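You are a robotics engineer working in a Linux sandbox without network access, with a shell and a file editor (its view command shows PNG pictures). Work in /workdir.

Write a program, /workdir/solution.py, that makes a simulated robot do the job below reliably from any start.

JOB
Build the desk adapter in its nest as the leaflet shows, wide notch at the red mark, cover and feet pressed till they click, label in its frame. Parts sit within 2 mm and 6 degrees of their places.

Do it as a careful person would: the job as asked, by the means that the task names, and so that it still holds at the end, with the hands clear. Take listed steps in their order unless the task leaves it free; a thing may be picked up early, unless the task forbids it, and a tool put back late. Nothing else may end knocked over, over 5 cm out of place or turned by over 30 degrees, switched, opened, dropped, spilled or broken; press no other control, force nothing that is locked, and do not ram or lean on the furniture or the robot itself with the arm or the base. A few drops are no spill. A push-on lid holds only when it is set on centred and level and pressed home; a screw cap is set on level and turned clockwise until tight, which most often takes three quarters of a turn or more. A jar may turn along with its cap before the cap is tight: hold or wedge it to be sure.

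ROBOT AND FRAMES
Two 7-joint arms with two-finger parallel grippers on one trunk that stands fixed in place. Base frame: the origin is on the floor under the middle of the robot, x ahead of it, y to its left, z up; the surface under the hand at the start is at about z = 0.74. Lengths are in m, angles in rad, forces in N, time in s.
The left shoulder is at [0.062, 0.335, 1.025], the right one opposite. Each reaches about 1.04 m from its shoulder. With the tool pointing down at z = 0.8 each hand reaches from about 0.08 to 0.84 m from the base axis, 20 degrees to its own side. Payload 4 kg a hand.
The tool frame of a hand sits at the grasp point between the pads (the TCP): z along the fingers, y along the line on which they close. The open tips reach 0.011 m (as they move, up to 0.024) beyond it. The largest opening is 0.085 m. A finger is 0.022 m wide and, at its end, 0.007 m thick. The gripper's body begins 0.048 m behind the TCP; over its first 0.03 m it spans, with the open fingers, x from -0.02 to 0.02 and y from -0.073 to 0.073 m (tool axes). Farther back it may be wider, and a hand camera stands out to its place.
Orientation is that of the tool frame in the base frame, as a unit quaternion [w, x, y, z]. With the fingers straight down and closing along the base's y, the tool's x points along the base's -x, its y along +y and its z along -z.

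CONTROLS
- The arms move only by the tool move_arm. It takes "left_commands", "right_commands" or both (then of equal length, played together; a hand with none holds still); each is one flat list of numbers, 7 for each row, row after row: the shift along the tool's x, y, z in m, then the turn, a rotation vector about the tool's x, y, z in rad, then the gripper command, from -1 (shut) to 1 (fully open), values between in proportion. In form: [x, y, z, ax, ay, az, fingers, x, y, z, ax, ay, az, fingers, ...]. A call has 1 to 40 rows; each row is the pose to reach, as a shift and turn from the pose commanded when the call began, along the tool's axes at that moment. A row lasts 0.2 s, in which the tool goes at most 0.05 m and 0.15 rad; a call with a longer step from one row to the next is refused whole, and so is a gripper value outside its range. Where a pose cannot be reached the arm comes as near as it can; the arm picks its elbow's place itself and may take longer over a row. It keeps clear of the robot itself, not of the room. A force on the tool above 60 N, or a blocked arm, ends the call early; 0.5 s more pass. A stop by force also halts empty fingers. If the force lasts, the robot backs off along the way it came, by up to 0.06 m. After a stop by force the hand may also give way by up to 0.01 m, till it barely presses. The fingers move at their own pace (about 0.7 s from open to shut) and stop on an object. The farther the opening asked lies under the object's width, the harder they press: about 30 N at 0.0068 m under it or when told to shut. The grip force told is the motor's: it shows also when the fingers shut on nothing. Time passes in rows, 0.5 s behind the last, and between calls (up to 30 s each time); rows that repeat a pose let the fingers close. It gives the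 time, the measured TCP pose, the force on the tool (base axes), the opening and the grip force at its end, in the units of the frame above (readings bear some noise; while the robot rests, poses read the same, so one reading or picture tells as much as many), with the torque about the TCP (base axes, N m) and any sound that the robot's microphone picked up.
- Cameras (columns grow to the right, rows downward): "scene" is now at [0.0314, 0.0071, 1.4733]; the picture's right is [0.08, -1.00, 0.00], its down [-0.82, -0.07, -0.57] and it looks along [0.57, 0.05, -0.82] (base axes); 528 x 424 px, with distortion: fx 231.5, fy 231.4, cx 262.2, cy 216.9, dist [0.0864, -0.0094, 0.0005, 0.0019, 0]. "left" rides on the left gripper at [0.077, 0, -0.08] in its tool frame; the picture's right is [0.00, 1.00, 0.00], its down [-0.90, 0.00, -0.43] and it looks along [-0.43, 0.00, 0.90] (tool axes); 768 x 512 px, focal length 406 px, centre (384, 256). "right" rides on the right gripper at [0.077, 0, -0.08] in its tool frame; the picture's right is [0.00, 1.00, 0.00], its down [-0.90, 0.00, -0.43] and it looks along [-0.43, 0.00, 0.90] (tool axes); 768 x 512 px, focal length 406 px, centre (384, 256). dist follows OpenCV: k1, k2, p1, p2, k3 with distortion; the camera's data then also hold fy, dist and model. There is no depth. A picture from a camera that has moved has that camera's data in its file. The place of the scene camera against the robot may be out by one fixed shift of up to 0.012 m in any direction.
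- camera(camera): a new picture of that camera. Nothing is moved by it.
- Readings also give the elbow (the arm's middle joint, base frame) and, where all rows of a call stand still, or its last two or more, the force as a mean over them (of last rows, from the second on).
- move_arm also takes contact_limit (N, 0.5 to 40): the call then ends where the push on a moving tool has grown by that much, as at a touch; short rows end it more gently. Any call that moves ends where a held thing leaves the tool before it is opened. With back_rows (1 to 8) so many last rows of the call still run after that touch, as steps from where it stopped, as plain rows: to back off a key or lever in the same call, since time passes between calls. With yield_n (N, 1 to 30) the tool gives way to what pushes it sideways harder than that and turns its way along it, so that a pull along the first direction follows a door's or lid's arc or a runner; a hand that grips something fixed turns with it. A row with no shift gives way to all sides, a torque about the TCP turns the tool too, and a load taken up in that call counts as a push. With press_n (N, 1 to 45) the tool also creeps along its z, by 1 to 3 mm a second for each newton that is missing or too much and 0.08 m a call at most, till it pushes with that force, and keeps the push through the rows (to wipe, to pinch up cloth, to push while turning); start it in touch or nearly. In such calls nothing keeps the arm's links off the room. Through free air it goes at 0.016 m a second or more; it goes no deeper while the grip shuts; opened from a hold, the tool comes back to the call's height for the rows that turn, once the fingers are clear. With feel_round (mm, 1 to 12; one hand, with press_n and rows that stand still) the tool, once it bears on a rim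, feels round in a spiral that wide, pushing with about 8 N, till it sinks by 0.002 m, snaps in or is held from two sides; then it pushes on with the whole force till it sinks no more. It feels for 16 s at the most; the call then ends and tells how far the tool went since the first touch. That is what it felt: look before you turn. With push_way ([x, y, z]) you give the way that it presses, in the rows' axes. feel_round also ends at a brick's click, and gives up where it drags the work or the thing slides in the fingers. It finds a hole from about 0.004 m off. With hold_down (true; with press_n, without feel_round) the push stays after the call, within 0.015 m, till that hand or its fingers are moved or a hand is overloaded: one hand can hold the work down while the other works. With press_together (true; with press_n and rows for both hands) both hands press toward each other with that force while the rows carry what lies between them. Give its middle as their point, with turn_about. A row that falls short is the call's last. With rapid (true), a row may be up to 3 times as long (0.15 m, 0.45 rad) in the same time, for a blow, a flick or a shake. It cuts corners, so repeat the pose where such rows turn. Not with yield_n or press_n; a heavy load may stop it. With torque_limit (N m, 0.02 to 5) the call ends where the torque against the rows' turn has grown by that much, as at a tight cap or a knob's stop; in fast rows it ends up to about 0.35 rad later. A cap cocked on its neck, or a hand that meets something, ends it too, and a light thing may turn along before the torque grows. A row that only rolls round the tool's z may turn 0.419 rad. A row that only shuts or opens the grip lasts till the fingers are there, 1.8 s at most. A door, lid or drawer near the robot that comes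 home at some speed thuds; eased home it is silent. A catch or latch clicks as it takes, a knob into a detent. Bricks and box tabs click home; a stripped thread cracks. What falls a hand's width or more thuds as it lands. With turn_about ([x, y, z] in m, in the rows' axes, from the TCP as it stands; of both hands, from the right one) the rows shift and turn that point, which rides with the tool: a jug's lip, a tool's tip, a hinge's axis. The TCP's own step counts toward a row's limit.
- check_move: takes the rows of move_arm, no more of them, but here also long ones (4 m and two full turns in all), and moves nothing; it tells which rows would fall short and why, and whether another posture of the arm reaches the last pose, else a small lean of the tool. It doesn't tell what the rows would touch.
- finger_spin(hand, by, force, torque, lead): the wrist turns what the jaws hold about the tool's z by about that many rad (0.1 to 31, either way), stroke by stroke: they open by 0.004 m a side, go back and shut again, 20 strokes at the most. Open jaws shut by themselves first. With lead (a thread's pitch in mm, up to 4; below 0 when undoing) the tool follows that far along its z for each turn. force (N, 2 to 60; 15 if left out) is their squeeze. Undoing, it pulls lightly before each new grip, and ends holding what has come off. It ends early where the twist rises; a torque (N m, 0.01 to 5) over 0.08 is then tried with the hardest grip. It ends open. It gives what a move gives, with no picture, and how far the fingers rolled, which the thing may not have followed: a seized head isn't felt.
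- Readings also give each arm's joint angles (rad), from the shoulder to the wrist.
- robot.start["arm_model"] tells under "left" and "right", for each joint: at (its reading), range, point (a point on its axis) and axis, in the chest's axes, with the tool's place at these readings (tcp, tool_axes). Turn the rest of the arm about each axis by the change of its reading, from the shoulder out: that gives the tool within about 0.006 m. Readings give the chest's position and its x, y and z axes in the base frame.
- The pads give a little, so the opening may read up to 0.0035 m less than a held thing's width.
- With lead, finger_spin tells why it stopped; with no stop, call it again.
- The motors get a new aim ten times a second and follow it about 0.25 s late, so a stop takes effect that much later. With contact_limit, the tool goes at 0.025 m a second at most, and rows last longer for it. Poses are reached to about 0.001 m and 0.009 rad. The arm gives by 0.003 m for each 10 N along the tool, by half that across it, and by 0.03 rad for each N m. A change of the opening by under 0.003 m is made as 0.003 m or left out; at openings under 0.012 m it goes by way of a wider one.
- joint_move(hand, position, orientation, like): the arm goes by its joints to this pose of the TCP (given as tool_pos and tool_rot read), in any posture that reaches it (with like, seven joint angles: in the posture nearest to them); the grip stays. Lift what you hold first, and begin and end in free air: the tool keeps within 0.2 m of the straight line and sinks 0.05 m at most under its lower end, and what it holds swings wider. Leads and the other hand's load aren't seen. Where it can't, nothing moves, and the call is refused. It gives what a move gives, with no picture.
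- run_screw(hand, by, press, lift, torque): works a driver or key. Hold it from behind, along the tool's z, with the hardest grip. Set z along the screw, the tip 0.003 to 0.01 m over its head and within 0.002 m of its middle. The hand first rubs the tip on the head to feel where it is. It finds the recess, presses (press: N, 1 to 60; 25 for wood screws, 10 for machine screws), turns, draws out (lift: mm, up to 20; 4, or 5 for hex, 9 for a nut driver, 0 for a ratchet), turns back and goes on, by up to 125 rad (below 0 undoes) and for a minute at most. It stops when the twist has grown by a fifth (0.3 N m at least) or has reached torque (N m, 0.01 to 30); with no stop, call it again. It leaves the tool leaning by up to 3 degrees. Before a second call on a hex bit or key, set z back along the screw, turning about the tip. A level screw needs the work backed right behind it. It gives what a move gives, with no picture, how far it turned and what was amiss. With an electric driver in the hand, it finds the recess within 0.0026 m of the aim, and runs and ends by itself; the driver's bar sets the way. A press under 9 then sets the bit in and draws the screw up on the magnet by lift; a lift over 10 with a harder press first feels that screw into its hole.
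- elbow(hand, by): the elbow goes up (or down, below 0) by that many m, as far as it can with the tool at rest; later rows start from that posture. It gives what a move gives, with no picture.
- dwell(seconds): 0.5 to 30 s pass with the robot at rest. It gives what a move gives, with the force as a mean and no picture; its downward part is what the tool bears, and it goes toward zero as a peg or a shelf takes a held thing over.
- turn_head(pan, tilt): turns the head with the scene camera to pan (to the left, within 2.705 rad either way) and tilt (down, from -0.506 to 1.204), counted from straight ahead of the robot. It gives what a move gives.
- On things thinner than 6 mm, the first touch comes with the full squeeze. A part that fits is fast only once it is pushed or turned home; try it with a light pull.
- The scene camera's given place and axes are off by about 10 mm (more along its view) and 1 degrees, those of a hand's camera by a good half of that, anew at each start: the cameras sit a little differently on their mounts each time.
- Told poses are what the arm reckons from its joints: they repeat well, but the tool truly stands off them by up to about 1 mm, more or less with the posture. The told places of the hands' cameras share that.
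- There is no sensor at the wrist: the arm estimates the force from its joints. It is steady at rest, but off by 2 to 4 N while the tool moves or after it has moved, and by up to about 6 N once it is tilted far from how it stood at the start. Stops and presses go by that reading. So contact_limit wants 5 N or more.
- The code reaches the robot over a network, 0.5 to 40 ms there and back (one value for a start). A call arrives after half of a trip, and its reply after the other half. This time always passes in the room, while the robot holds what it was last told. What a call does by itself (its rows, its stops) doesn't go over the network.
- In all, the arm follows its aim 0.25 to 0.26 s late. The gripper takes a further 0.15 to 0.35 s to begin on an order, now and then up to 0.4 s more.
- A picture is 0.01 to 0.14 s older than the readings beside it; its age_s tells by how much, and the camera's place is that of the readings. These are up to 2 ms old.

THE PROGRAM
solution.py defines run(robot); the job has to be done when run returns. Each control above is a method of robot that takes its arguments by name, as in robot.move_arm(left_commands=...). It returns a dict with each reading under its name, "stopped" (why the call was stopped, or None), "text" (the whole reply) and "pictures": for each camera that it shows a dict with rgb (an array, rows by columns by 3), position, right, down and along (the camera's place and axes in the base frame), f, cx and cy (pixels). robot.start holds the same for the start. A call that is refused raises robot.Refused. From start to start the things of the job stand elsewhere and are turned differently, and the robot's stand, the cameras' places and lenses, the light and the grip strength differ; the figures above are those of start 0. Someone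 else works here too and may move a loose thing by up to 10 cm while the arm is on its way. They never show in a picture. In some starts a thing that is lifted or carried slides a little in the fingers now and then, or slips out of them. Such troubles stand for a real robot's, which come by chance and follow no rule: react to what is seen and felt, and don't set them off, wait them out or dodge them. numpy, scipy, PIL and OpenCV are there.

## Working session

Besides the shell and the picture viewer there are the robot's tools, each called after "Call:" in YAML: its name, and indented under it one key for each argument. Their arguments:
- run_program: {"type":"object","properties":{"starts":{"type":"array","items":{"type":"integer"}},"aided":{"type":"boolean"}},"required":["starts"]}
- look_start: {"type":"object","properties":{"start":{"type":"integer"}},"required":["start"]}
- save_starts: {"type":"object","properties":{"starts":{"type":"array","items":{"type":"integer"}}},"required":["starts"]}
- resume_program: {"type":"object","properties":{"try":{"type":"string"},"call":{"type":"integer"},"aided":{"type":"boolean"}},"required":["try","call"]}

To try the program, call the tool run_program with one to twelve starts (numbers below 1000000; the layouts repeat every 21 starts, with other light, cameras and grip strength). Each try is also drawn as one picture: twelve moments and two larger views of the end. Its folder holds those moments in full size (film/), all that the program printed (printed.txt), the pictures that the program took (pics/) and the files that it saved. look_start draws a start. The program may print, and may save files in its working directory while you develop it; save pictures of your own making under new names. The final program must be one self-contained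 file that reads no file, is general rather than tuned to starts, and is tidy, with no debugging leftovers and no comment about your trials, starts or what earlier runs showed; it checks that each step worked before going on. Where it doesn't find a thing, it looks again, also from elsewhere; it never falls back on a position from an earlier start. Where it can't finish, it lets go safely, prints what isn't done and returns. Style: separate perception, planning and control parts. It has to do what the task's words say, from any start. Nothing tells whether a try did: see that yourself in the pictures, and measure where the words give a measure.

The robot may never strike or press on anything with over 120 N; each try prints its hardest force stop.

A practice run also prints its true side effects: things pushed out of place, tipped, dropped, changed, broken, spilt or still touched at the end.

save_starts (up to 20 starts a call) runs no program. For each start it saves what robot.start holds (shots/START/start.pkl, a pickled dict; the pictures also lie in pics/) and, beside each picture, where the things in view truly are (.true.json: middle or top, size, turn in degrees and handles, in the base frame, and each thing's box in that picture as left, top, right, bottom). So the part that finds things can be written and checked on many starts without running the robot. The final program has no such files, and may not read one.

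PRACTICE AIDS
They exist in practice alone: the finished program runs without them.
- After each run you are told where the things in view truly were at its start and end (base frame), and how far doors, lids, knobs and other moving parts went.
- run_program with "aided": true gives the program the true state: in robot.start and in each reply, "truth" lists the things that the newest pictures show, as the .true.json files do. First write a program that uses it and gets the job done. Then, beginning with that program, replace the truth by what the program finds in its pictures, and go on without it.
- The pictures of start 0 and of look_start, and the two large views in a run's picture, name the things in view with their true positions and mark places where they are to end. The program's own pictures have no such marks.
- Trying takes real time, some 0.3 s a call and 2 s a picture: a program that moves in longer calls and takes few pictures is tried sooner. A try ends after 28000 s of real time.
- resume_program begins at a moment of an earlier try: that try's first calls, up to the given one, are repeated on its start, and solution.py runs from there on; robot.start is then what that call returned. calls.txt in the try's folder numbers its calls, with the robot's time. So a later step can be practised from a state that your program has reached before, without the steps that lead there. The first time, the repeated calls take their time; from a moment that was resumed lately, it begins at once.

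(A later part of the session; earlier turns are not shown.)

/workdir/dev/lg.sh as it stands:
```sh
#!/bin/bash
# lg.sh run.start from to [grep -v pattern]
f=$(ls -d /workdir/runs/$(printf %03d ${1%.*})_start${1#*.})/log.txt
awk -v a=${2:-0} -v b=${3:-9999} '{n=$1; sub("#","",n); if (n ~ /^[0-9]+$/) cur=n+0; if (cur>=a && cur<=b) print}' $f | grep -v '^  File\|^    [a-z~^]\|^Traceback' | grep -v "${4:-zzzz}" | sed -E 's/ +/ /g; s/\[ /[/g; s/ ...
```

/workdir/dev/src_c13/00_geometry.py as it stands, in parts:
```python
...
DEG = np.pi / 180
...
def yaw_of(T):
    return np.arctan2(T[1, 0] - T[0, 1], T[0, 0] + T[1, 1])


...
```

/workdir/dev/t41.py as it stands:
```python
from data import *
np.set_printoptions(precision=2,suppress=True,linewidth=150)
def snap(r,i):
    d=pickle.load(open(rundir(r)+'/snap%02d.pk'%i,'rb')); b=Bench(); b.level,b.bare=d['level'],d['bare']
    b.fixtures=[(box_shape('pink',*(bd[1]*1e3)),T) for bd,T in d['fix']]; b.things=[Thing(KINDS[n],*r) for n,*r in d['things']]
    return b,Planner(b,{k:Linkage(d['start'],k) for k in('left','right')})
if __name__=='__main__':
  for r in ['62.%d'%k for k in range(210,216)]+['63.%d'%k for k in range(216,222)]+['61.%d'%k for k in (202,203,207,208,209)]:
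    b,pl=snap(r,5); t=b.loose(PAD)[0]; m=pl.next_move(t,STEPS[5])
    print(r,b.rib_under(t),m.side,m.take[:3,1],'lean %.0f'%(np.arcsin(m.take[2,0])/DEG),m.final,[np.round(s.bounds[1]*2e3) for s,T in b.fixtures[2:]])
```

```bash
cd /workdir/dev; cat src/40_linkage.py src/22_bench.py
```

```text
# ======================================================================================== Planning


class Linkage:
    """What an arm can reach with its elbow up, and ways between poses that keep its wrist in range."""

    def __init__(self, start, side):
        model = start['arm_model'][side]
        joints = np.array(model['point'])
        self.shoulder = np.array(start['chest position']) + [*joints[0, :2], joints[1, 2]]
        self.upper, self.fore = norm(joints[3] - joints[1]), norm(joints[5] - joints[3])
        self.hand, self.sense = norm(model['tcp'] - joints[5]), -np.sign(model['axis'][0][2])

    def forearm(self, point, along):
        """Distance from shoulder to wrist, and the forearm's axes, for a tool at `point`."""
        way = point - self.hand * along - self.shoulder
        d = norm(way)
        at_wrist = np.arccos(np.clip((d * d + self.fore ** 2 - self.upper ** 2) / (2 * d * self.fore), -1, 1))
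        slope = at_wrist - np.arcsin(way[2] / d)
        return d, hand_axes(np.arctan2(way[1], way[0]), np.pi / 2 - slope)

    def posture(self, T):
        """Stretch of the arm, bend of the wrist, the tool's whole roll, and the last joint's part of it."""
        stretch, axes = self.forearm(T[:3, 3], T[:3, 2])
        local = axes.T @ T[:3, :3]
        bend, roll = tilt_of(local), yaw_of(local)
        sideways = wrap(np.arctan2(-local[1, 2], -local[0, 2]), np.pi if local[0, 2] > 0.3 else 2 * np.pi)
        if abs(sideways) > np.pi / 2 and bend < 1.0:
            sideways = wrap(sideways, np.pi)
        return stretch, bend, roll, roll - sideways * min(1.0, bend / 0.8)

    def elbow(self, T):
        return T[:3, 3] - self.hand * T[:3, 2] - self.fore * self.forearm(T[:3, 3], T[:3, 2])[1][:, 2]

    def angles(self, T):
        """The joint angles for T with the elbow up."""
        stretch, bend, roll, last = self.posture(T)
        axes, elbow = self.forearm(T[:3, 3], T[:3, 2])[1], self.elbow(T) - self.shoulder
        rise = np.arccos(np.clip(elbow[2] / self.upper, -1, 1))
        fold = np.arccos(np.clip(unit(elbow) @ axes[:, 2], -1, 1))
        heading = np.arctan2(axes[0, 1], -axes[1, 1])
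        if T[:3, 2] @ axes[:, 0] > 0 and abs(roll - last) < np.pi / 2:
            bend = -bend
        return [float(a) for a in (-self.sense * heading, rise, 0, fold, self.sense * (roll - last), bend, self.sense * last)]

    def strain(self, T):
        """0 for an easy pose, 1 at the edge of the arm's range, infinite beyond it."""
        stretch, bend, roll, last = self.posture(T)
        full = self.upper + self.fore
        worst = max((stretch - 0.93 * full) / (0.06 * full), (0.32 - stretch) / 0.055, (bend - 1.7) / 0.27,
                    (max(abs(roll), abs(last)) - 2.55) / 0.4, 0.0)
        return worst if worst <= 1 else np.inf

    def overturn(self, T):
        """From 0 to 1, how far the wrist is toward bending the other way, where the arm tends to tangle."""
        return np.clip((T[:3, 2] @ self.forearm(T[:3, 3], T[:3, 2])[1][:, 0] + 0.2) / 0.4, 0, 1)

    def within(self, T):
        """T, drawn toward the shoulder or pushed off it as far as it takes to be in reach."""
        way = T[:3, 3] - self.hand * T[:3, 2] - self.shoulder
        wanted = np.clip(norm(way), 0.27, 0.985 * (self.upper + self.fore))
        shift = np.sqrt(max(wanted ** 2 - way[2] ** 2, 0)) - norm(way[:2])
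        return frame(unit(way * [1, 1, 0]) * shift) @ T

    def sweep(self, A, B, roll=None, count=24):
        """Poses along the straight line from A to B; `roll` tells which way round the wrist now stands."""
        first, last = self.posture(A)[2], self.posture(B)[2]
        if roll is not None:
            first = roll + wrap(first - roll)
        if gap_between(A, B)[1] < 0.3 and abs(first + wrap(last - first)) < 3.4:
            return [blend(A, B, s) for s in np.linspace(0, 1, count)]
        tip, poses = swing(A[:3, 2], B[:3, 2]), []
        for s in np.linspace(0, 1, count):
            point, along = A[:3, 3] + s * (B[:3, 3] - A[:3, 3]), turn(tip * s) @ A[:3, 2]
            axes = self.forearm(point, along)[1]
            poses.append(frame(point, turn(swing(axes[:, 2], along)) @ axes @ turn(EZ * (first + s * (last - first)))))
        return poses
LEAST_SCORE, SURE_SCORE = 0.55, 0.7
LEAFLET_LEAN = 30 * DEG
UNDER_LABEL, AROUND_LABEL = (box_shape('white', 22, 33, height) for height in (79, 9))
BIG_THINGS_FIRST = ((NEST,), (FEEDER,), (SHELL, COVER), (CHANNEL, BOARD), (PAD,), (CAN,), (INLET, BLOCK, FOOT))


def seen_from_above(pictures, tints, cells):
    """For each cell, how well any picture shows one of these tints there."""
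    return np.max([p.look_up(p.likeness(tint), cells) for p in pictures for tint in tints], 0)


def find_leaflet(pictures, level):
    """The leaflet as solids: it stands where the longest white edge meets the mat."""
    cells = bench_cells(2 * MM, level + 4 * MM)
    mat, white = (seen_from_above(pictures, tints, cells) > 0.5 for tints in (['mat'], ['white', 'beige']))
    edge = cells[2:-3][mat[:-5] & white[5:]]
    best = np.zeros((0, 3)), None
    for yaw in grid((0.4, 0.01))[:, 0] if len(edge) else ():
        local = edge @ turn(EZ * yaw)
        counts, bins = np.histogram(local[:, 0], np.arange(0, 1.2, 4 * MM))
        line = local[abs(local[:, 0] - bins[counts.argmax()] - 2 * MM) < 5 * MM]
        best = max(best, (line, yaw), key=lambda pair: len(pair[0]))
    line, yaw = best
    if len(line) < 200:
        return []
    left, right = np.percentile(line[:, 1], [2, 98])
    T, half = flat(0, 0, level, yaw) @ frame((line[:, 0].mean(), (left + right) / 2, 0)), (right - left) / 2 / MM + 15
    return [(box_shape('white', 5, half, 320), T @ frame(R=turn(EY * LEAFLET_LEAN))),
            (box_shape('white', 100, half, 12), T @ frame(EX * 0.1))]


def find_trays(pictures, level):
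    """The pink holders as solids. One that is larger than the pad's is taken to carry tall parts."""
    cells = bench_cells(2 * MM, level + 6 * MM)
    pink = np.uint8(seen_from_above(pictures, ['pink'], cells) > 0.5)
    trays = []
    for outline in cv2.findContours(pink, cv2.RETR_EXTERNAL, cv2.CHAIN_APPROX_SIMPLE)[0]:
        if cv2.contourArea(outline) > 600:
            (x, y), size, angle = cv2.minAreaRect(np.float32(cells[outline[:, 0, 1], outline[:, 0, 0], :2]))
            shape = box_shape('pink', *(np.array(size) / 2 / MM + 2), 45 if max(size) > 0.16 else 11)
            trays.append((shape, flat(x, y, level, angle * DEG)))
    return trays


class Bench:
    """What stands where, as last seen."""

    def __init__(self):
        self.level, self.things, self.fixtures, self.mistaken = 0.74, [], [], []
        self.cells = bench_cells(5 * MM, self.level)
        self.bare = np.zeros(self.cells.shape[:2])

    def loose(self, kind):
        return [thing for thing in self.things if thing.kind is kind and not thing.built]

    def the(self, kind):
        return next((thing for thing in self.things if thing.kind is kind), None)

    def missing(self, kind):
        return kind.count - sum(thing.kind is kind for thing in self.things)

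    def is_complete(self):
        """Whether all things of the job have been found, and none is in doubt."""
        return not any(map(self.missing, sum(BIG_THINGS_FIRST, ()))) and all(thing.score > SURE_SCORE - 0.05 for thing in self.things)

    def shapes(self, *but):
        """The shapes and poses of the things, with the label as long as it lies on its feeder."""
        things = [thing for thing in self.things if thing not in but]
        offered = [(LABEL.shape, thing.T @ LABEL_ON_FEEDER) for thing in things if thing.kind is FEEDER and self.missing(LABEL)]
        return [(thing.kind.shape, thing.T) for thing in things] + offered

    def solids(self, *but, slanted=False):
        """What a hand keeps clear of. Unless it comes in slanted, the offered label takes up the room under it too."""
        room = AROUND_LABEL if slanted else UNDER_LABEL
        return [(room, raised(T, 4 * MM - room.bounds[1, 2])) if shape is LABEL.shape and self.missing(LABEL) else (shape, T)
                for shape, T in self.shapes(*but)] + self.fixtures

    def screens(self, *but):
        """The things as they may hide others."""
        return [(shape, T, 2 * MM if shape is LABEL.shape else 0.5 * MM) for shape, T in self.shapes(*but)]

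    def carries(self, thing):
        """Whether the thing lies on the bench itself."""
        return thing.bottom < self.level + 4 * MM

    def rib_under(self, thing):
        """The direction of the rib on which a holder offers this thing, across the holder; zero if there is none."""
        under = np.r_[thing.middle[:2], self.level + MM, MM][None]
        ribs = (T[:3, shape.bounds[1, :2].argmin()] for shape, T in self.fixtures if clearance(under, [(shape, T)]) < 0)
        return next(ribs, np.zeros(3)) if thing.kind.stand else np.zeros(3)

    def hidden(self, thing, eye):
        """The share of a thing's corners that can't be seen from this eye point for other things."""
        points, solids = carry(thing.T, thing.kind.shape.corners), self.solids(thing, slanted=True)
        return np.any([shape.hides(carry(inv(T), points), carry(inv(T), eye)) for shape, T in solids], 0).mean()

    def clearest(self, eyes, thing):
        """Of these eye points, those from which the least of the thing is hidden."""
        shares = [self.hidden(thing, eye) for eye in eyes]
        return [eye for eye, share in zip(eyes, shares) if share < min(shares) + 0.15]

    def place_for(self, step, near=None):
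        """Where the part of this step belongs; of its equal poses there, the one nearest to a given pose."""
        place = self.the(step.base).T @ frame(step.place)
        if near is None:
            return place
        twist = yaw_of(inv(place) @ near)
        return place @ flat(0, 0, 0, twist - wrap(twist, 2 * np.pi / step.kind.alike) if step.kind.alike else twist)

    def shift(self, base, T):
        """Takes in that a thing stands at T, with all that is built on it."""
        change, base.T = T @ inv(base.T), T
        for thing in self.things:
            if thing.built and STEP_OF[thing.kind].base is base.kind:
                self.shift(thing, change @ thing.T)

    def is_double(self, thing):
        """Whether another of its kind is known to stand in the thing's place."""
        return any(t is not thing and t.kind is thing.kind and norm(t.middle - thing.middle) < 8 * MM for t in self.things)

    def is_free(self, thing):
        """Whether the thing stands apart from all that is known, and from what was mistaken for it before."""
        point = np.r_[thing.middle, min(thing.kind.face[:2]) / 2][None]
        refuted = any(t.kind is thing.kind and norm(t.middle - thing.middle) < 0.012 for t in self.mistaken)
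        rolled = thing.fallen and thing.score > SURE_SCORE  # it may lie right against a fixture
        return not refuted and clearance(point, self.shapes() + ([] if rolled else self.fixtures), rough=True) > 0

    def make_room(self, thing):
        """Takes in that the fixtures, which are known only roughly, end short of a thing that lies on the bench."""
        points = np.c_[thing.points, np.zeros(len(thing.points))]
        shifts = sorted(grid((0.016, 0.002), (0.016, 0.002), (0, 1)), key=norm)
        for k, (shape, T) in enumerate(self.fixtures):
            poses = (frame(shift) @ T for shift in shifts)
            self.fixtures[k] = shape, next((pose for pose in poses if clearance(points, [(shape, pose)]) > 2 * MM), T)

    def check(self, thing, pictures):
        """The thing as fitted anew in the nearest picture that shows it, scored by all that do; None if none does."""
        others, points = self.screens(thing), carry(thing.T, thing.kind.shape.corners)
        showing = [p for p in pictures if p.in_sight(points, [(p.fingers, p.tool, MM), *others]).mean() > 0.7]
        showing.sort(key=lambda p: norm(p.eye - thing.middle))
        seen = [each for each in (judge(p, thing.kind, thing.T, 4 * MM, 0, others) for p in showing[:3]) if each.score]
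        if not seen:
            return None
        score = np.median([each.score for each in seen])
        return replace(thing, T=next(each.T for each in seen if each.score >= score - 0.1), score=score)

    def forget_moved(self, pictures):
        """Drops the loose things that these pictures don't show in their places."""
        for thing in [t for t in self.things if not t.built and t.kind is not NEST]:
            seen = self.check(thing, pictures)
            if seen and seen.score < LEAST_SCORE - 0.12:
                self.things.remove(thing)
            elif seen and gap_between(seen.T, thing.T)[0] > 2 * MM:
                thing.T = seen.T

    def candidates(self, kind, pictures, upset):
        """What may be things of this kind in these pictures, each scored by all that show it."""
        ways = [(0, 0), *(kind.tumbles if upset else ())]
        found = [thing for level in {kind.stand, 0.0} for picture in pictures
                 for thing in find(picture, kind, self.level + level, ways, 2 + kind.count, self.screens(), not level)
                 if thing.score > LEAST_SCORE - 0.1 and self.is_free(replace(thing, fallen=upset))]
        checked = [self.check(replace(thing, fallen=upset), pictures) for thing in found]
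        return best_of(thing for thing in checked if thing and thing.score > LEAST_SCORE)

    def seek(self, pictures, upset=(), known=()):
        """Adds the missing things that these pictures show; those of the `upset` kinds may lie any way up.

        Things that were `known` before vie with the new finds.
        """
        for kinds in BIG_THINGS_FIRST:
            found = [thing for kind in filter(self.missing, kinds) for thing in self.candidates(kind, pictures, kind in upset)]
            found += [self.check(thing, pictures) or thing for thing in known if thing.kind in kinds and self.carries(thing)]
            perched = [thing for thing in known if thing.kind in kinds and not self.carries(thing)]
            for thing in sorted(found + perched, key=lambda thing: -thing.score):
                if self.missing(thing.kind) and (not self.is_double(thing) if thing in perched else self.is_free(thing)):
                    self.things.append(thing)

    def update(self, pictures):
        self.forget_moved(pictures)
        self.seek(pictures)

    def map_out(self, pictures, upset):
        """Takes in pictures that cover the bench."""
        self.fixtures = find_leaflet(pictures, self.level) + find_trays(pictures, self.level)
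        self.bare = seen_from_above(pictures, ['mat'], self.cells)
        self.forget_moved(pictures)
        known = [thing for thing in self.things if not thing.built and thing.kind is not NEST]
        self.things = [thing for thing in self.things if thing not in known]
        self.seek(pictures, upset, known)
```

```bash
cd /workdir/dev; cat > t46.py <<'EOF'
from t41 import *
import time
b,pl=snap('65.233',11)
for t in b.things: print(t.kind.name,t.T[:3,3]*1e3,t.built)
print([(np.round(s.bounds[1]*1e3),np.round(T[:3,3]*1e3),round(yaw_of(T)/DEG)) for s,T in b.fixtures])
EOF
python t46.py; cat data.py; cat src/12_kinds.py; grep -n "^ *35[0-9]\|^ *36[0-9]\|^ *26[0-9]" ../runs/065_start233/log.txt | cut -c1-150 | head -30; ls ../runs/065_start233 | head -30
```

```text
nest [610.35  84.52 740.19] False
label feeder [595.89 378.13 739.46] False
cover [611.24  84.23 770.2 ] True
lower shell [610.9   84.57 752.2 ] True
shield channel [611.18  85.04 755.1 ] True
circuit board [611.36  85.1  759.2 ] True
thermal pad [611.16  85.31 780.19] True
shield can [611.91  84.65 760.82] True
inlet [662.42  84.46 755.27] True
rubber foot [660.98  65.06 787.62] True
rubber foot [660.99 103.2  787.57] True
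rubber foot [561.58 103.09 787.86] True
rubber foot [750.21 396.9  739.92] False
output block [559.45  84.38 755.25] True
[(array([  5., 354., 320.]), array([793., 247., 740.]), -1), (array([100., 354.,  12.]), array([893., 246., 740.]), -1), (array([43., 70., 11.]), array([711., 286., 740.]), 2), (array([62., 97., 45.]), array([601., 540., 740.]), 90)]
from lib import *
def truths(n):
    out=[]
    for c in('scene','left','right'):
        for t in json.load(open(f'/workdir/shots/{n}/pics/000_{c}.true.json'))['things']:
            if not any(t['name']==o['name'] and t['centre']==o['centre'] for o in out): out.append(t)
    return out
STARTS=sorted(int(n) for n in os.listdir('/workdir/shots'))
def startpics(n):
    s=pickle.load(open(f'/workdir/shots/{n}/start.pkl','rb')); f=f'/workdir/shots/{n}/mount.pk'
    P=[Picture(s['pictures'][k],toolpose(s['pictures'][k]),MOUNT,0.0851) for k in('left','right')]
    if not os.path.exists(f): pickle.dump([camera_mount(p) for p in P],open(f,'wb'))
    for p,m in zip(P,pickle.load(open(f,'rb'))): p.pose=p.tool@m
    return P
def lp(f):
    d=pickle.load(open(f,'rb')); c=d['pictures'][d['side']]; p=Picture(c,toolpose(c),MOUNT,d['last'][d['side']+'_width']); p.pose=p.tool@camera_mount(p); return p
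NAMES={'lower shell':SHELL,'shield channel':CHANNEL,'finished circuit board':BOARD,'grey inlet':INLET,'orange output block':BLOCK,'blue thermal pad':PAD,'copper shield can':CAN,'rating label':LABEL,'desk adapter cover':COVER,'rubber foot':FOOT,'label feeder':FEEDER}
def tpose(t):
    k=NAMES.get(t['name']); T=flat(*t['centre'][:2],t['foot_top_z'][0],t['yaw']*DEG)
    if k is INLET: T=T@frame((0,-0.00145,0))
    if k is BLOCK: T=T@frame((0,0.00145,0))
    if k is FEEDER: T=T@frame((0,0.004,0))
    if k is FOOT and t['tilt']==180: T=T@frame((0,0,0.012),turn(EX*np.pi))
    return k,T
KINDS={k.name:k for k in list(NAMES.values())+[NEST]}
def rundir(r): return glob.glob('/workdir/runs/%03d_start%s'%(int(str(r).split('.')[0]),str(r).split('.')[1] if '.' in str(r) else '*'))[0]
def pk(r,n):
    n=min((int(os.path.basename(f)[1:5]) for f in glob.glob(rundir(r)+'/p????.pk')),key=lambda k:abs(k-int(n)-0.1))
    d=pickle.load(open(rundir(r)+'/p%04d.pk'%int(n),'rb'))
    p=Picture(dict(rgb=cv2.imdecode(d['jpg'],1),f=d['f'],cx=d['c'][0],cy=d['c'][1]),d['tool'],d['mount'],d['width']); p.side=d['side']; p.width=d['width']
    b=Bench(); b.things=[Thing(KINDS[k],T,built=bu) for k,T,bu in d['things']]
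    return p,b
@dataclass(eq=False)
class Kind:
    """A kind of thing: how it looks, how it may lie and how it is held. Lengths are in m."""
    name: str
    shape: Shape
    tint: str
    face: tuple  # half sizes and height of the face that shows the tint from above
    widths: tuple = ()  # across the jaws when they close along its x and along its y; 0 where they can't
    hold: tuple = ()  # height at which it is held, and the lowest that the fingers may go when it is set in
    alike: int = 1  # in how many turns about its own z it is the same; 0 if it is round
    count: int = 1
    stand: float = 0.0  # height over the bench at which it is offered
    tumbles: tuple = ()  # other ways in which it can lie, as turns about its own x and y in degrees


def mm(*values):
    return tuple(value * MM for value in values)


ON_ANY_SIDE = ((90, 0), (-90, 0), (0, 90), (0, -90), (180, 0))
NEST = Kind('nest', nest_shape(), 'beige', mm(58, 86, 12))
FEEDER = Kind('label feeder', feeder_shape(), 'slate', mm(60, 55, 75))
SHELL = Kind('lower shell', shell_shape(), 'dark', mm(29, 62, 12), mm(58, 0), mm(11, 3))
CHANNEL = Kind('shield channel', channel_shape(), 'amber', mm(24, 38, 4), mm(51, 0), mm(21, 16), alike=2)
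BOARD = Kind('circuit board', board_shape(), 'yellow', mm(17, 15, 21), mm(34.2, 30.8), mm(13, 7))
BLOCK = Kind('output block', plug_shape('orange', 8, 5.6, -1), 'orange', mm(8, 6.7, 24), mm(16, 16.3), mm(20, 15.8),
             tumbles=ON_ANY_SIDE)
INLET = Kind('inlet', plug_shape('grey', 11.92, 9.74, 1, (-4.36, 4.36)), 'grey', mm(12, 6.7, 24), mm(24, 16.3),
             mm(20, 15.8), tumbles=ON_ANY_SIDE)
PAD = Kind('thermal pad', pad_shape(), 'blue', mm(12, 12, 3), mm(0, 24), mm(1.5, -3.5), alike=4, stand=0.018)
CAN = Kind('shield can', box_shape('copper', 19.35, 17.35, 24), 'copper', mm(19.5, 17.5, 24), mm(39, 35), mm(17, 10), alike=2,
           tumbles=((90, 0), (0, 90)))
COVER = Kind('cover', cover_shape(), 'dark', mm(29, 62, 20), mm(58, 0), mm(12, 4))
FOOT = Kind('rubber foot', foot_shape(), 'grey', mm(6, 6, 12), mm(13, 0), mm(8, 3.7), alike=0, count=4,
            tumbles=((180, 0), (90, 0), (41.6, 0)))
LABEL = Kind('label', label_shape(), 'white', mm(17, 28, 0.9), alike=2)


@dataclass(eq=False)
class Step:
    """One step of the leaflet: a part, the thing that takes it, and its place on that thing."""
    kind: Kind
    base: Kind
    place: tuple
    entry: float  # height over its place from which it may touch something
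    jaws: int = 0  # its own axis along which the jaws must close to find room
    snap: float = 0.0  # height over its place at which it rests until it is pressed
    press: float = 0.0  # force that makes it click
    wall: tuple = (0, 0, 0)  # a small shift toward the wall along which it is slid down
    guided: bool = True  # whether it goes down only where it belongs
    spare: float = 2.2 * MM  # how far over where it rests it may be let go


STEPS = [Step(SHELL, NEST, mm(0, 0, 12), 10 * MM),
         Step(CHANNEL, SHELL, mm(0, -0.4, 3), 15 * MM),
         Step(BOARD, SHELL, mm(0, 0, 7), 20.5 * MM, jaws=1),
         Step(BLOCK, SHELL, mm(0, -51.85, 3), 15 * MM, wall=mm(0, -0.9, 0)),
         Step(INLET, SHELL, mm(0, 51.85, 3), 15 * MM, wall=mm(0, 0.9, 0)),
         Step(PAD, BOARD, mm(0, 0, 21), 3 * MM, jaws=1, guided=False, spare=4.5 * MM),
         Step(CAN, BOARD, mm(0, 0, 1.6), 22.5 * MM, jaws=1),
         Step(COVER, SHELL, mm(0, -0.2, 18), 15 * MM, snap=1.5 * MM, press=30),
         *(Step(FOOT, COVER, mm(19.14 * sx, 49.33 * sy, 17), 3 * MM, snap=1.5 * MM, press=25) for sx, sy in QUADRANTS)]
LABEL_STEP = Step(LABEL, COVER, mm(0, 0.4, 20), 0)
STEP_OF = {step.kind: step for step in (*STEPS, LABEL_STEP)}
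LABEL_ON_FEEDER = frame(mm(0, -59, 75))

# Ranges of lightness, redness and blueness, as logarithms against the green mat's, with grey at zero.
TINTS = {
    'mat': ((-1.2, 0.5), (-0.55, -0.17), (-0.3, -0.03)),
    'black': ((-3.0, -0.6), (-0.3, 0.5), (-0.35, 0.2)),
    'dark': ((-3.0, -0.15), (-0.15, 0.08), (-0.03, 0.22)),
    'slate': ((-0.8, 0.1), (-0.1, 0.02), (0.02, 0.14)),
    'grey': ((-0.25, 0.65), (-0.07, 0.05), (-0.04, 0.08)),
    'white': ((0.2, 1.2), (-0.12, 0.1), (-0.12, 0.08)),
    'beige': ((0.05, 0.9), (-0.03, 0.12), (-0.2, -0.06)),
    'red': ((-1.2, 0.7), (0.17, 1.6), (-0.2, 0.2)),
    'brown': ((-1.5, 0.2), (0.1, 0.8), (-0.5, 0.0)),
    'pink': ((-0.5, 0.4), (0.22, 0.38), (0.0, 0.14)),
    'blue': ((-0.2, 0.7), (-0.6, -0.25), (0.1, 0.4)),
    'yellow': ((0.15, 1.0), (-0.08, 0.12), (-1.6, -0.45)),
    'amber': ((-0.7, 0.5), (0.2, 0.45), (-1.7, -0.6)),
    'orange': ((-0.8, 0.5), (0.48, 0.85), (-1.4, -0.4)),
    'copper': ((-1.1, 0.8), (0.17, 0.53), (-0.62, -0.24)),
}
155: 260   400 inspect True [ 0.01  0.49  0.68  0.    0.   -0.  ] m0.82 free [-0.05  1.15  2.11  0.57  0.53 -1.04] m0.84 tint 1.00/16
156: 260   400 === STEP 11 rubber foot
157: 264   405 ABOUT foot [811.38 472.58 746.37] y-47 t90 s0.91 m0.09
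158: 264   405 close False foot [757.44 401.24 741.38] y141 t42 s0.10 m0.03
159: 268   412 close True foot [810.97 472.29 746.25] y-48 t90 s0.87 m0.16
160: 268   412 plan None
190: 353   707 survey nest [610.35  84.52 740.19] y-90 t0 s0.89 m0.25; feeder [596.04 378.39 739.27] y-95 t0 s0.91 m0.31; foot [800.79 462.24 746.41] 
191: 358   735 close True foot [811.35 472.45 746.31] y-49 t90 s0.81 m0.11
192: 358   735 plan ('left', 'ROUGH', 'lean -30/-30 roll 0 head -150 open 7')
193: 363   755  probe True F [-2.8 -3.4  0. ] end [0.32 0.06 0.49]
194: 366   758 pick True w 8.0 foot [811.77 471.64 763.03] y-49 t90 s0.81 m0.11
calls.txt
film
film.png
log.txt
p0000left.pk
p0000right.pk
p0005.pk
p0007.pk
p0009.pk
p0012.pk
p0014.pk
p0016.pk
p0020.pk
p0025.pk
p0029.pk
p0031.pk
p0033.pk
p0037.pk
p0039.pk
p0042.pk
p0046.pk
p0050.pk
p0052.pk
p0054.pk
p0058.pk
p0060.pk
p0063.pk
p0067.pk
p0071.pk
p0073.pk
```

```bash
cd /workdir/dev; cat pm.py | head -30; python pm.py 65.233 264 268 272 358 363; ls -la v.png
```

```text
"""pm.py run n n n [-b x0,y0,x1,y1] [-s scale] [-c cols]: montage of saved pictures"""
import pickle,cv2,numpy as np,glob,sys
a=sys.argv[1:]; o={}
while len(a)>3 and a[-2].startswith('-'): o[a[-2]]=a[-1]; a=a[:-2]
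r,_,s=a[0].partition('.'); d=glob.glob('/workdir/runs/%03d_start%s'%(int(r),s or '*'))[0]
x0,y0,x1,y1=eval(o.get('-b','0,0,768,512')); c=int(o.get('-c',3)); ims=[]
import os
for n in a[1:]:
    n=str(min((int(os.path.basename(f)[1:5]) for f in glob.glob(d+'/p????.pk')),key=lambda k:abs(k-int(n)-0.1)))
    im=cv2.imdecode(pickle.load(open(d+'/p%04d.pk'%int(n),'rb'))['jpg'],1)[y0:y1,x0:x1,::-1]
    im=cv2.resize((255*(im/255.)**float(o.get('-g',.8))).astype('u1'),None,fx=float(o.get('-s',1)),fy=float(o.get('-s',1)),interpolation=cv2.INTER_CUBIC)
    ims.append(cv2.putText(im,n,(4,16),0,.5,(0,255,255),1))
c=min(c,len(ims)); ims+=[ims[0]*0]*(-len(ims)%c)
cv2.imwrite('/workdir/dev/v.png',np.vstack([np.hstack(ims[k:k+c]) for k in range(0,len(ims),c)]))
-rw-r--r-- 1 agent agent 2219253 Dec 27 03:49 v.png
```

View /workdir/dev/v.png

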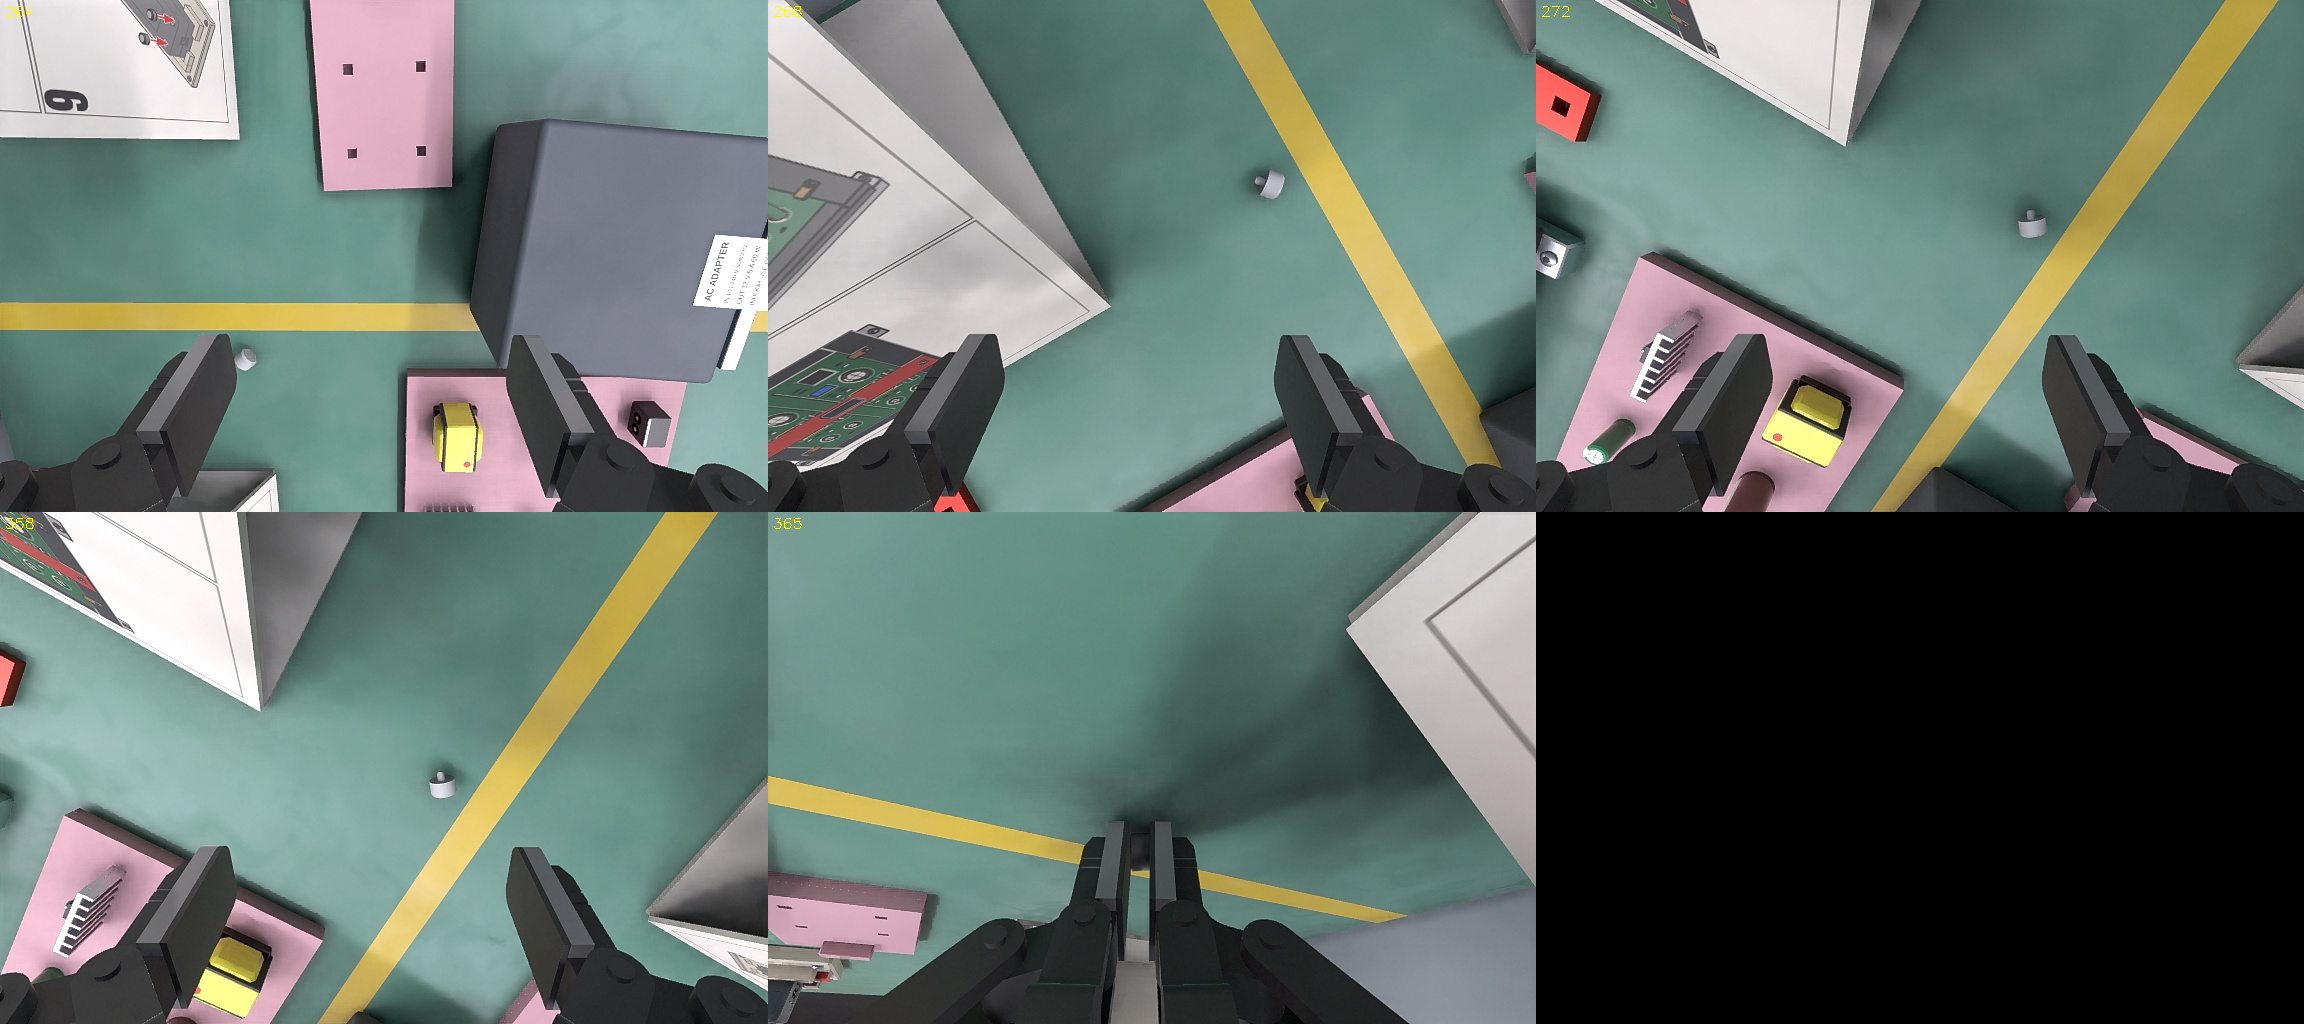

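```bash
cd /workdir/dev; grep -n "=== STEP" ../runs/065_start228/log.txt | tail -4;  W=150 ./lg.sh 65.228 0 9999 | awk '/STEP 8/,/LABEL/' | grep -v "miss\|inspect" | head -120
```

```text
108: 181   272 === STEP 8 rubber foot
127: 210   312 === STEP 9 rubber foot
140: 231   342 === STEP 10 rubber foot
154: 252   371 === STEP 11 rubber foot
 181 272 === STEP 8 rubber foot
 183 274 close True foot [493.4 142.9 739.8] y1 t0 s0.8 m0.11
 183 274 plan ('left', 'final', 'lean -8/-8 roll -0 head 113 open 16')
 187 279 probe True F [-0.7 0.8 -0.1] end [-0.2 0.9 -0.5]
 189 280 held m0.7 [-0.1 -0.1 0.2 -0.0 0.0 0.0] marks 92
 190 281 pick True w 12.8 foot [493.5 143.5 754.7] y-111 t0 s0.8 m0.11
 195 290 probe True F [-2.1 -0.7 3.6] end [-0.2 -0.0 2.0]
 198 292 SLID m0.8 [-0.9 0.0 0.1 0.0 0.6 -0.] marks 76
 201 297 set_in True click False
 #206 {'contact_limit': 6}  touch
 206 306 probe False F [-1. 0.1 0.4] end [0.2 -0.0 6.4]
 #207 {'press_n': 35} heard: snap
 208 310 PRESS True
 210 312 === STEP 9 rubber foot
 212 316 close True foot [782.5 346.2 739.8] y1 t0 s0.8 m0.07
 212 316 plan ('left', 'final', 'lean 8/8 roll -0 head -90 open 16')
 216 323 probe True F [-0.4 -1.7 -1.1] end [-0.8 -0.2 0.3]
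 218 325 held m0.7 [0.4 -0.1 0.1 0. 0.0 0.] marks 76
 219 327 pick True w 12.5 foot [782.5 345.8 754.9] y-91 t0 s0.8 m0.07
 224 334 probe True F [-0.4 -1. 4.2] end [-0.7 -0.5 2.9]
 #226 {'press_n': 25} heard: snap
 229 340 set_in True click True
 231 342 === STEP 10 rubber foot
 233 344 close True foot [687.7 355.1 739.9] y0 t0 s0.9 m0.16
 233 344 plan ('left', 'final', 'lean 0/-0 roll -0 head 1 open 16')
 237 352 probe True F [-0.8 -1.7 0.9] end [0.4 -0.0 -0.1]
 239 354 held m0.7 [-0.0 -0.1 0.0 -0. 0.0 0.] marks 85
 240 355 pick True w 12.5 foot [687.8 354.9 754.5] y2 t0 s0.9 m0.16
 242 358 SLID m0.7 [-0.1 0.0 1.2 0.0 0.5 -0.] marks 80
 245 362 probe True F [-1.5 0.4 3.2] end [0.4 -0.1 2.7]
 #247 {'press_n': 25} heard: snap
 250 369 set_in True click True
 252 371 === STEP 11 rubber foot
 254 373 close True foot [672.3 152.5 740.0] y1 t0 s0.8 m0.11
 254 373 plan ('left', 'final', 'lean 22/22 roll -0 head -135 open 16')
 258 382 probe True F [-1.8 -0.7 1.1] end [-0.0 -0.0 -0.0]
 262 387 pick False w 9.9 foot [672.4 151.7 740.0] y178 t0 s0.8 m0.11
 266 398 close True foot [666.0 149.0 741.3] y110 t42 s0.8 m0.11
 266 398 plan ('left', 'ROUGH', 'lean -38/-38 roll 0 head -135 open 7')
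 271 420 probe True F [-1. -0.7 1.5] end [-0.5 0.3 -0.2]
 274 425 pick False w 6.1 foot [666.2 150.0 741.1] y109 t42 s0.8 m0.11
 280 434 close True foot [666.4 148.4 740.9] y115 t42 s0.8 m0.12
 280 434 plan ('left', 'ROUGH', 'lean 38/38 roll -0 head 45 open 7')
 285 455 probe True F [-1.1 -1.9 -0.2] end [-1.0 -2.1 -1.2]
 288 459 pick False w 5.6 foot [667.2 148.8 740.9] y114 t42 s0.8 m0.12
 293 468 close True foot [668.2 147.4 740.8] y159 t42 s0.7 m1.00
 293 468 plan ('left', 'relay', 'lean -42/42 roll 0 head 45 open 6')
 298 479 probe False F [-1.2 -2.3 0.8] end [-1.5 -2.8 -2.4]
 301 483 pick False w 10.9 foot [668.8 148.6 741.0] y-19 t42 s0.7 m1.00
 310 496 close True foot [664.2 154.5 746.5] y49 t90 s0.7 m0.04
 310 496 plan ('left', 'ROUGH', 'lean -8/-8 roll 0 head 90 open 7')
 #315 {'contact_limit': 7}  touch
 315 521 probe False F [-2.7 -1. 1.2] end [-1.3 -3.3 4.5]
 316 523 pick False w 20.3 foot [664.9 154.8 746.5] y42 t90 s0.7 m0.04
 324 537 close True foot [669.3 149.3 740.0] y-34 t0 s0.7 m0.01
 324 537 plan ('left', 'final', 'lean -30/-30 roll -0 head 68 open 16')
 329 553 probe True F [-2.3 -0.8 -0.2] end [-0.3 -0.6 -0.4]
 332 557 pick False w 10.9 foot [669.5 149.9 739.9] y12 t0 s0.7 m0.01
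 340 570 close True foot [677.8 148.3 746.3] y-108 t90 s0.7 m0.02
 340 570 plan ('left', 'ROUGH', 'lean 15/15 roll 0 head -90 open 7')
 344 593 probe True F [-0.7 -1.8 0.5] end [-0.8 -0.0 -0.3]
 348 598 pick False w 6.1 foot [676.5 147.2 746.3] y-108 t90 s0.7 m0.02
 364 620 survey nest [659.3 85.1 739.2] y-90 t0 s0.8 m0.18; feeder [560.0 370.2 739.0] y-92 t0 s0.8 m0.33; foot [669.7 146.2 746.4] y142 t90 s0.8 m0.0
 371 652 close True foot [669.0 146.7 746.3] y139 t90 s0.7 m0.05
 371 652 plan ('left', 'ROUGH', 'lean -30/-30 roll -0 head -135 open 7')
 376 674 probe True F [-2.1 -1.5 0.8] end [0.6 0.0 -0.8]
 379 679 pick False w 6.1 foot [669.8 146.4 746.2] y141 t90 s0.7 m0.05
 384 688 close True foot [670.7 145.9 746.1] y133 t90 s0.8 m0.19
 384 688 plan ('left', 'ROUGH', 'lean 30/30 roll 0 head 45 open 7')
 387 709 TANGLED left [0.4 0.4 1.1] [-0.386, 1.253, -1.075, 1.117, 0.543, 1.061, 1.197]
 389 711 TANGLED left [0.4 0.4 1.1] [-0.377, 1.304, -1.054, 1.112, 0.559, 1.03, 1.232]
 390 712 TANGLED left [0.4 0.4 1.1] [-0.382, 1.319, -1.042, 1.126, 0.567, 0.995, 1.234]
 390 712 probe True F [0.4 -1.5 -0.9] end [-2.1 -1.3 -2.1]
 391 713 TANGLED left [0.4 0.4 1.1] [-0.384, 1.314, -1.045, 1.121, 0.565, 1.0, 1.236]
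 392 714 TANGLED left [0.4 0.4 1.1] [-0.386, 1.314, -1.045, 1.122, 0.565, 1.0, 1.236]
 393 716 TANGLED left [0.4 0.4 1.1] [-0.386, 1.241, -1.066, 1.112, 0.527, 1.065, 1.218]
 393 716 pick False w 6.1 foot [670.8 146.4 746.2] y132 t90 s0.8 m0.19
 395 722 UNFOLD True left [-0.38, 0.14, -0.021, 1.883, 0.003, 1.117, 0.358]
 400 733 close True foot [669.5 146.9 746.1] y125 t90 s0.7 m0.09
 400 733 plan ('left', 'ROUGH', 'lean -38/-38 roll -0 head -135 open 7')
 405 758 probe True F [-1.7 -1.6 -0.2] end [-1.1 -0.8 0.3]
 409 761 pick True w 8.0 foot [669.8 146.0 761.3] y124 t90 s0.7 m0.09
 415 773 probe True F [-0.6 0.9 2.8] end [-0.7 -1.2 1.7]
 421 779 ABOUT foot [247.1 -0.1 746.4] y-23 t90 s0.7 m0.10
 429 801 ABOUT foot [239.0 -37.0 746.4] y92 t90 s0.6 m0.04
 429 801 close False foot [241.1 -8.8 749.9] y86 t107 s0.4 m0.06
 439 821 ABOUT foot [464.6 -2.9 746.4] y-79 t90 s0.7 m0.01
 439 821 close False foot [246.5 -36.5 752.0] y41 t180 s0.4 m0.06
 443 828 close True foot [464.9 -5.6 746.4] y-132 t90 s0.7 m0.06
 443 828 plan ('right', 'relay', 'lean 20/-28 roll -0 head 0 open 16')
 448 845 probe True F [-1. 0.7 1.3] end [0.2 -1.0 -2.3]
 450 846 held m0.5 [-0.6 0.0 -0.2 0. 0.2 -0.0] marks 88
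 451 848 pick True w 12.5 foot [464.8 -6.9 762.1] y-133 t90 s0.7 m0.06
 #456 {'contact_limit': 5}  touch
 456 854 probe False F [-2.6 0.8 0.8] end [0.4 -1.2 0.5]
 462 863 close True foot [464.4 -0.8 741.5] y-90 t42 s0.8 m0.10
 462 863 plan ('left', 'final', 'lean 22/-20 roll -0 head 45 open 16')
 467 874 probe True F [-1.3 -0.8 -0.2] end [-0.3 -0.7 1.2]
 469 876 held m0.6 [-0.6 -0.0 0.3 -0.0 0.0 0.] marks 103
 470 877 pick True w 12.5 foot [463.4 0.7 758.1] y-89 t42 s0.8 m0.10
 476 884 probe True F [-3.2 0.7 4.8] end [0.1 0.0 3.9]
 #478 {'press_n': 25} heard: snap
 481 890 set_in True click True
 483 892 === LABEL
```

```bash
cd /workdir/dev; cat src/61_hands.py
```

```text
SQUEEZE = 7 * MM  # how far under a thing's width the jaws are told to close


class Hands:
    """Both arms at work: one moves while the other waits aside."""

    def __init__(self, robot, bench):
        self.arms = {side: Arm(robot, side) for side in ('left', 'right')}
        self.bench, self.planner = bench, Planner(bench, {side: arm.linkage for side, arm in self.arms.items()})
        self.last = self.arms['left']

    def travel(self, arm, T):
        """Goes to T over all that is known to stand in the way, and higher if it meets something else."""
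        arm.way_out = EZ
        for attempt in range(3):
            if arm.tangled and (attempt or arm.overturned or not arm.load):
                clear = arm.linkage.within(raised(arm.aim, max(0, self.bench.level + 0.24 - arm.aim[2, 3])))
                arm.follow([clear], speed=0.12)
                arm.unfold(self.planner.rest_pose(arm.side))
            if arm.follow(self.planner.way(arm, T, arm.load)):
                return True
            self.rise(arm, 0.03)
        return False

    def park(self, arm):
        T = self.planner.rest_pose(arm.side)
        if gap_between(arm.aim, T)[0] > 0.02:
            self.travel(arm, T)

    def go(self, arm, T, opening=None):
        for other in self.arms.values():
            if other is not arm:
                self.park(other)
        self.last, arm.opening = arm, arm.opening if opening is None else opening
        return self.travel(arm, T)

    def look(self, point, eyes):
        """A picture of the point from one of these eye points, by the hand that is nearer; None if none gets there."""
        arms = sorted(self.arms.values(), key=lambda arm: norm(arm.linkage.shoulder - point) - 0.08 * (arm is self.last))
        arm, T = self.planner.view(point, eyes, arms)
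        if arm is None:
            return None
        self.go(arm, T, WIDEST)
        return arm.picture()

    def rise(self, arm, height=HOVER, speed=0.08):
        arm.follow([arm.linkage.within(frame(height * arm.way_out) @ arm.eased)], speed=speed)

    def let_go(self, arm):
        arm.load = None
        if arm.pose[2, 3] > arm.aim[2, 3] + 3 * MM:
            arm.follow([raised(arm.eased, -1.5 * MM)], speed=0.05)
        arm.grip(min(WIDEST, arm.width + 6 * MM))
        self.rise(arm)

    def come_down(self, arm, T, over, sink=0.0):
        """Goes down to T, or up to `sink` lower, feeling its way from this height over it. Returns whether it got there."""
        arm.follow([frame(over * arm.way_out) @ T], speed=0.08)
        if not arm.probe([raised(stepped(T, arm.lag), -sink)], 7, 0.015 if sink else 0.025):
            return arm.pose[2, 3] < T[2, 3] + 1.5 * MM
        if gap_between(arm.pose, T)[0] > MM and not sink:
            arm.follow([stepped(T, arm.lag)])
        return True

    def reach_for(self, arm, move):
        """Comes down round the thing, after a last look at it. Returns whether it is between the open fingers."""
        thing, bench, way = move.thing, self.bench, way_out(move.take, move.slanted)
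        self.go(arm, arm.linkage.within(frame(HOVER * way) @ move.take), move.opening)
        arm.way_out, picture = way, arm.picture()
        bench.update([picture])
        seen = judge(picture, thing.kind, move.start, 5 * MM, 0.1 if thing.kind.alike else 0, bench.screens(thing))
        if seen.score > LEAST_SCORE - 0.1 and gap_between(seen.T, move.start)[0] < 6 * MM:
            thing.T = move.start = seen.T
        elif bench.hidden(thing, picture.eye) < 0.5:
            return False
        if thing not in bench.things or self.planner.room(move.take, move.opening, thing, slanted=move.slanted) < -MM:
            return False
        tips = balls_at(move.take, hand_balls(round(move.width, 3)))[:, 2].min()
        shallow = thing.top - tips < 4 * MM or thing.kind is FOOT and tilt_of(thing.T) > 2
        sink = tips - thing.bottom + 2.5 * MM if shallow else 0.0  # there the tips have to go right down
        if not self.come_down(arm, move.take, max(0.01, thing.top + 0.03 - move.take[2, 3]), sink):
            self.rise(arm)
            return False
        return True

    def pick_up(self, move):
        """Grips the thing and lifts it. Returns whether it has it."""
        arm = self.arms[move.side]
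        if not self.reach_for(arm, move):
            return False
        arm.grip(0.0 if move.rough else move.width - SQUEEZE)
        width = max(arm.width + 1.5 * MM, 7 * MM) if move.rough else move.width
        if not arm.holds(width):
            self.let_go(arm)
            return False
        picture = arm.picture()
        arm.load = Load(move.thing, width, frame(step_between(arm.pose, move.take)[:3] * [1, 0, 1]) @ inv(move.grip))
        if not move.rough:
            arm.load.first_sight(picture, self.bench.screens(move.thing))
        self.rise(arm, HOVER if move.slanted else 0.015, 0.05)
        return True

    def rake(self, rake):
        arm = self.arms[rake.side]
        self.go(arm, arm.linkage.within(raised(rake.begin, HOVER)), rake.opening)
        if self.come_down(arm, rake.begin, 0.03):
            arm.probe([rake.end], 10, 0.025)
            pulled = (arm.pose - rake.begin)[:3, 3] * [1, 1, 0]
            arm.follow([frame(-unit(pulled) * 6 * MM) @ arm.aim], speed=0.05)
            rake.thing.T = frame(pulled - unit(pulled) * 8 * MM) @ rake.thing.T
        self.rise(arm)

    def sight_load(self, arm):
        picture = arm.picture()
        arm.load.sight(picture, self.bench.screens(arm.load.thing))
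        return picture

    def lay_down(self, arm, goal):
        """Sets the held thing down on the bench."""
        self.go(arm, raised(goal @ inv(arm.load.pose), 0.03))
        self.sight_load(arm)
        thing, T = arm.load.thing, goal @ inv(arm.load.pose)
        arm.follow([raised(T, 8 * MM)], speed=0.05)
        arm.probe([raised(stepped(T, arm.lag), -2 * MM)], 5)
        self.let_go(arm)
        thing.T = raised(thing.T, self.bench.level - thing.bottom)

    def put_aside(self, arm):
        """Gets rid of the held thing: on a bare spot of the bench if it can, else gently where it is."""
        goal = self.planner.put_aside(arm.side, arm.load)
        if goal is not None:
            self.lay_down(arm, goal)
        else:
            arm.probe([raised(arm.aim, -0.12)], 5, 0.025)
            self.let_go(arm)

    def sight_both(self, arm, step):
        """Sees the held thing and the nest in one picture. Returns the thing's place."""
        sight_work(self.bench, self.sight_load(arm))
        return self.bench.place_for(step, near=arm.load.thing.T)

    def line_up(self, arm, step, height):
        """Steers the held thing by sight to this height over its place. Returns the tool's aim for the place itself.

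        Returns None if the hand doesn't get there, or the thing has slid so far that the fingers would find no room.
        """
        lags = []
        for _ in range(5):
            T = self.sight_both(arm, step) @ inv(arm.load.pose)
            lags.append(arm.lag)
            aim = stepped(T, np.mean(lags, 0))
            if not self.planner.can_reach(arm.side, raised(T, step.spare), arm.load.width, arm.load.thing):
                return None
            if len(lags) == 2:
                return aim
            if not arm.follow([raised(aim, height)], speed=0.03):
                lags.clear()
        return None

    def still_over(self, arm, step):
        """How far the held thing stands over its place (0 once it has clicked); whether it has gone in with one end;
        and how far it stands aside."""
        if arm.clicked:
            return 0.0, False, 0.0
        place = self.sight_both(arm, step)
        height, off = proud(step.kind.shape, arm.load.thing.T, place), (arm.load.thing.T - place)[:3, 3]
        return height, height > off[2] + 1.5 * MM, norm(off[:2])

    def lower_in(self, arm, step):
        """Lowers the held thing and pushes it home. Where it catches, lifts it a little to aim anew, or feels round.

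        Returns whether it is down.
        """
        wall = self.bench.the(step.base).T[:3, :3] @ step.wall
        course = [(step.entry + 2 * MM, -wall), (step.entry - MM, -wall), (step.entry / 2, wall), (-2 * MM, 0 * wall)]
        height, spare = step.entry + 4 * MM, step.snap + step.spare
        for attempt in range(6):
            aim = self.line_up(arm, step, height + 3 * MM)
            if aim is None:
                return False
            arm.probe([frame(shift + EZ * z) @ aim for z, shift in course if z < height], 7, 0.01)
            height, leans, aside = self.still_over(arm, step)
            for _ in range(2):
                if height > spare and step.guided and (attempt or leans):
                    arm.feel_in(2, 13)
                    height = self.still_over(arm, step)[0]
            down = height < spare and (step.guided or aside < (0.8 + 0.15 * attempt) * MM)
            if down and step.press and not arm.clicked:
                arm.push(step.press)
                height = min(height, self.still_over(arm, step)[0])
                down, spare = height < step.snap + 0.6 * MM, max(height - 0.5 * MM, step.snap + 0.6 * MM)
            if down:
                return True
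            height = max(height, 2 * MM)
            self.rise(arm, 3 * MM, 0.03)
        return False

    def set_in(self, arm, step, goal):
        """Sets the held thing in its place and lets go. Returns False, still holding it, if it won't go down."""
        arm.clicked = False
        if not self.go(arm, raised(goal @ inv(arm.load.pose), step.entry + 0.015)) or not self.lower_in(arm, step):
            self.rise(arm, step.entry + 0.01, 0.03)
            return False
        self.let_go(arm)
        return True

    def press(self, point, force):
        """Presses down on a point with shut finger tips. Returns whether something clicked."""
        side, T = self.planner.pressing(point)
        arm = self.arms[side]
        arm.clicked = False
        self.go(arm, raised(T, 0.025), 0.0)
        arm.follow([raised(T, 7 * MM)], speed=0.08)
        arm.probe([raised(stepped(T, arm.lag), -6 * MM)], 6, 0.01)
        arm.push(force)
        self.rise(arm)
        return arm.clicked

    def stand_clear(self):
        """Sets down whatever is still held, and takes both hands away from the work."""
        for arm in sorted(self.arms.values(), key=lambda arm: arm is not self.last):
            with suppress(Slipped, arm.robot.Refused):
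                if arm.load and arm.load.thing.kind is not LABEL:
                    self.put_aside(arm)
            with suppress(Slipped, arm.robot.Refused):
                self.park(arm)
```

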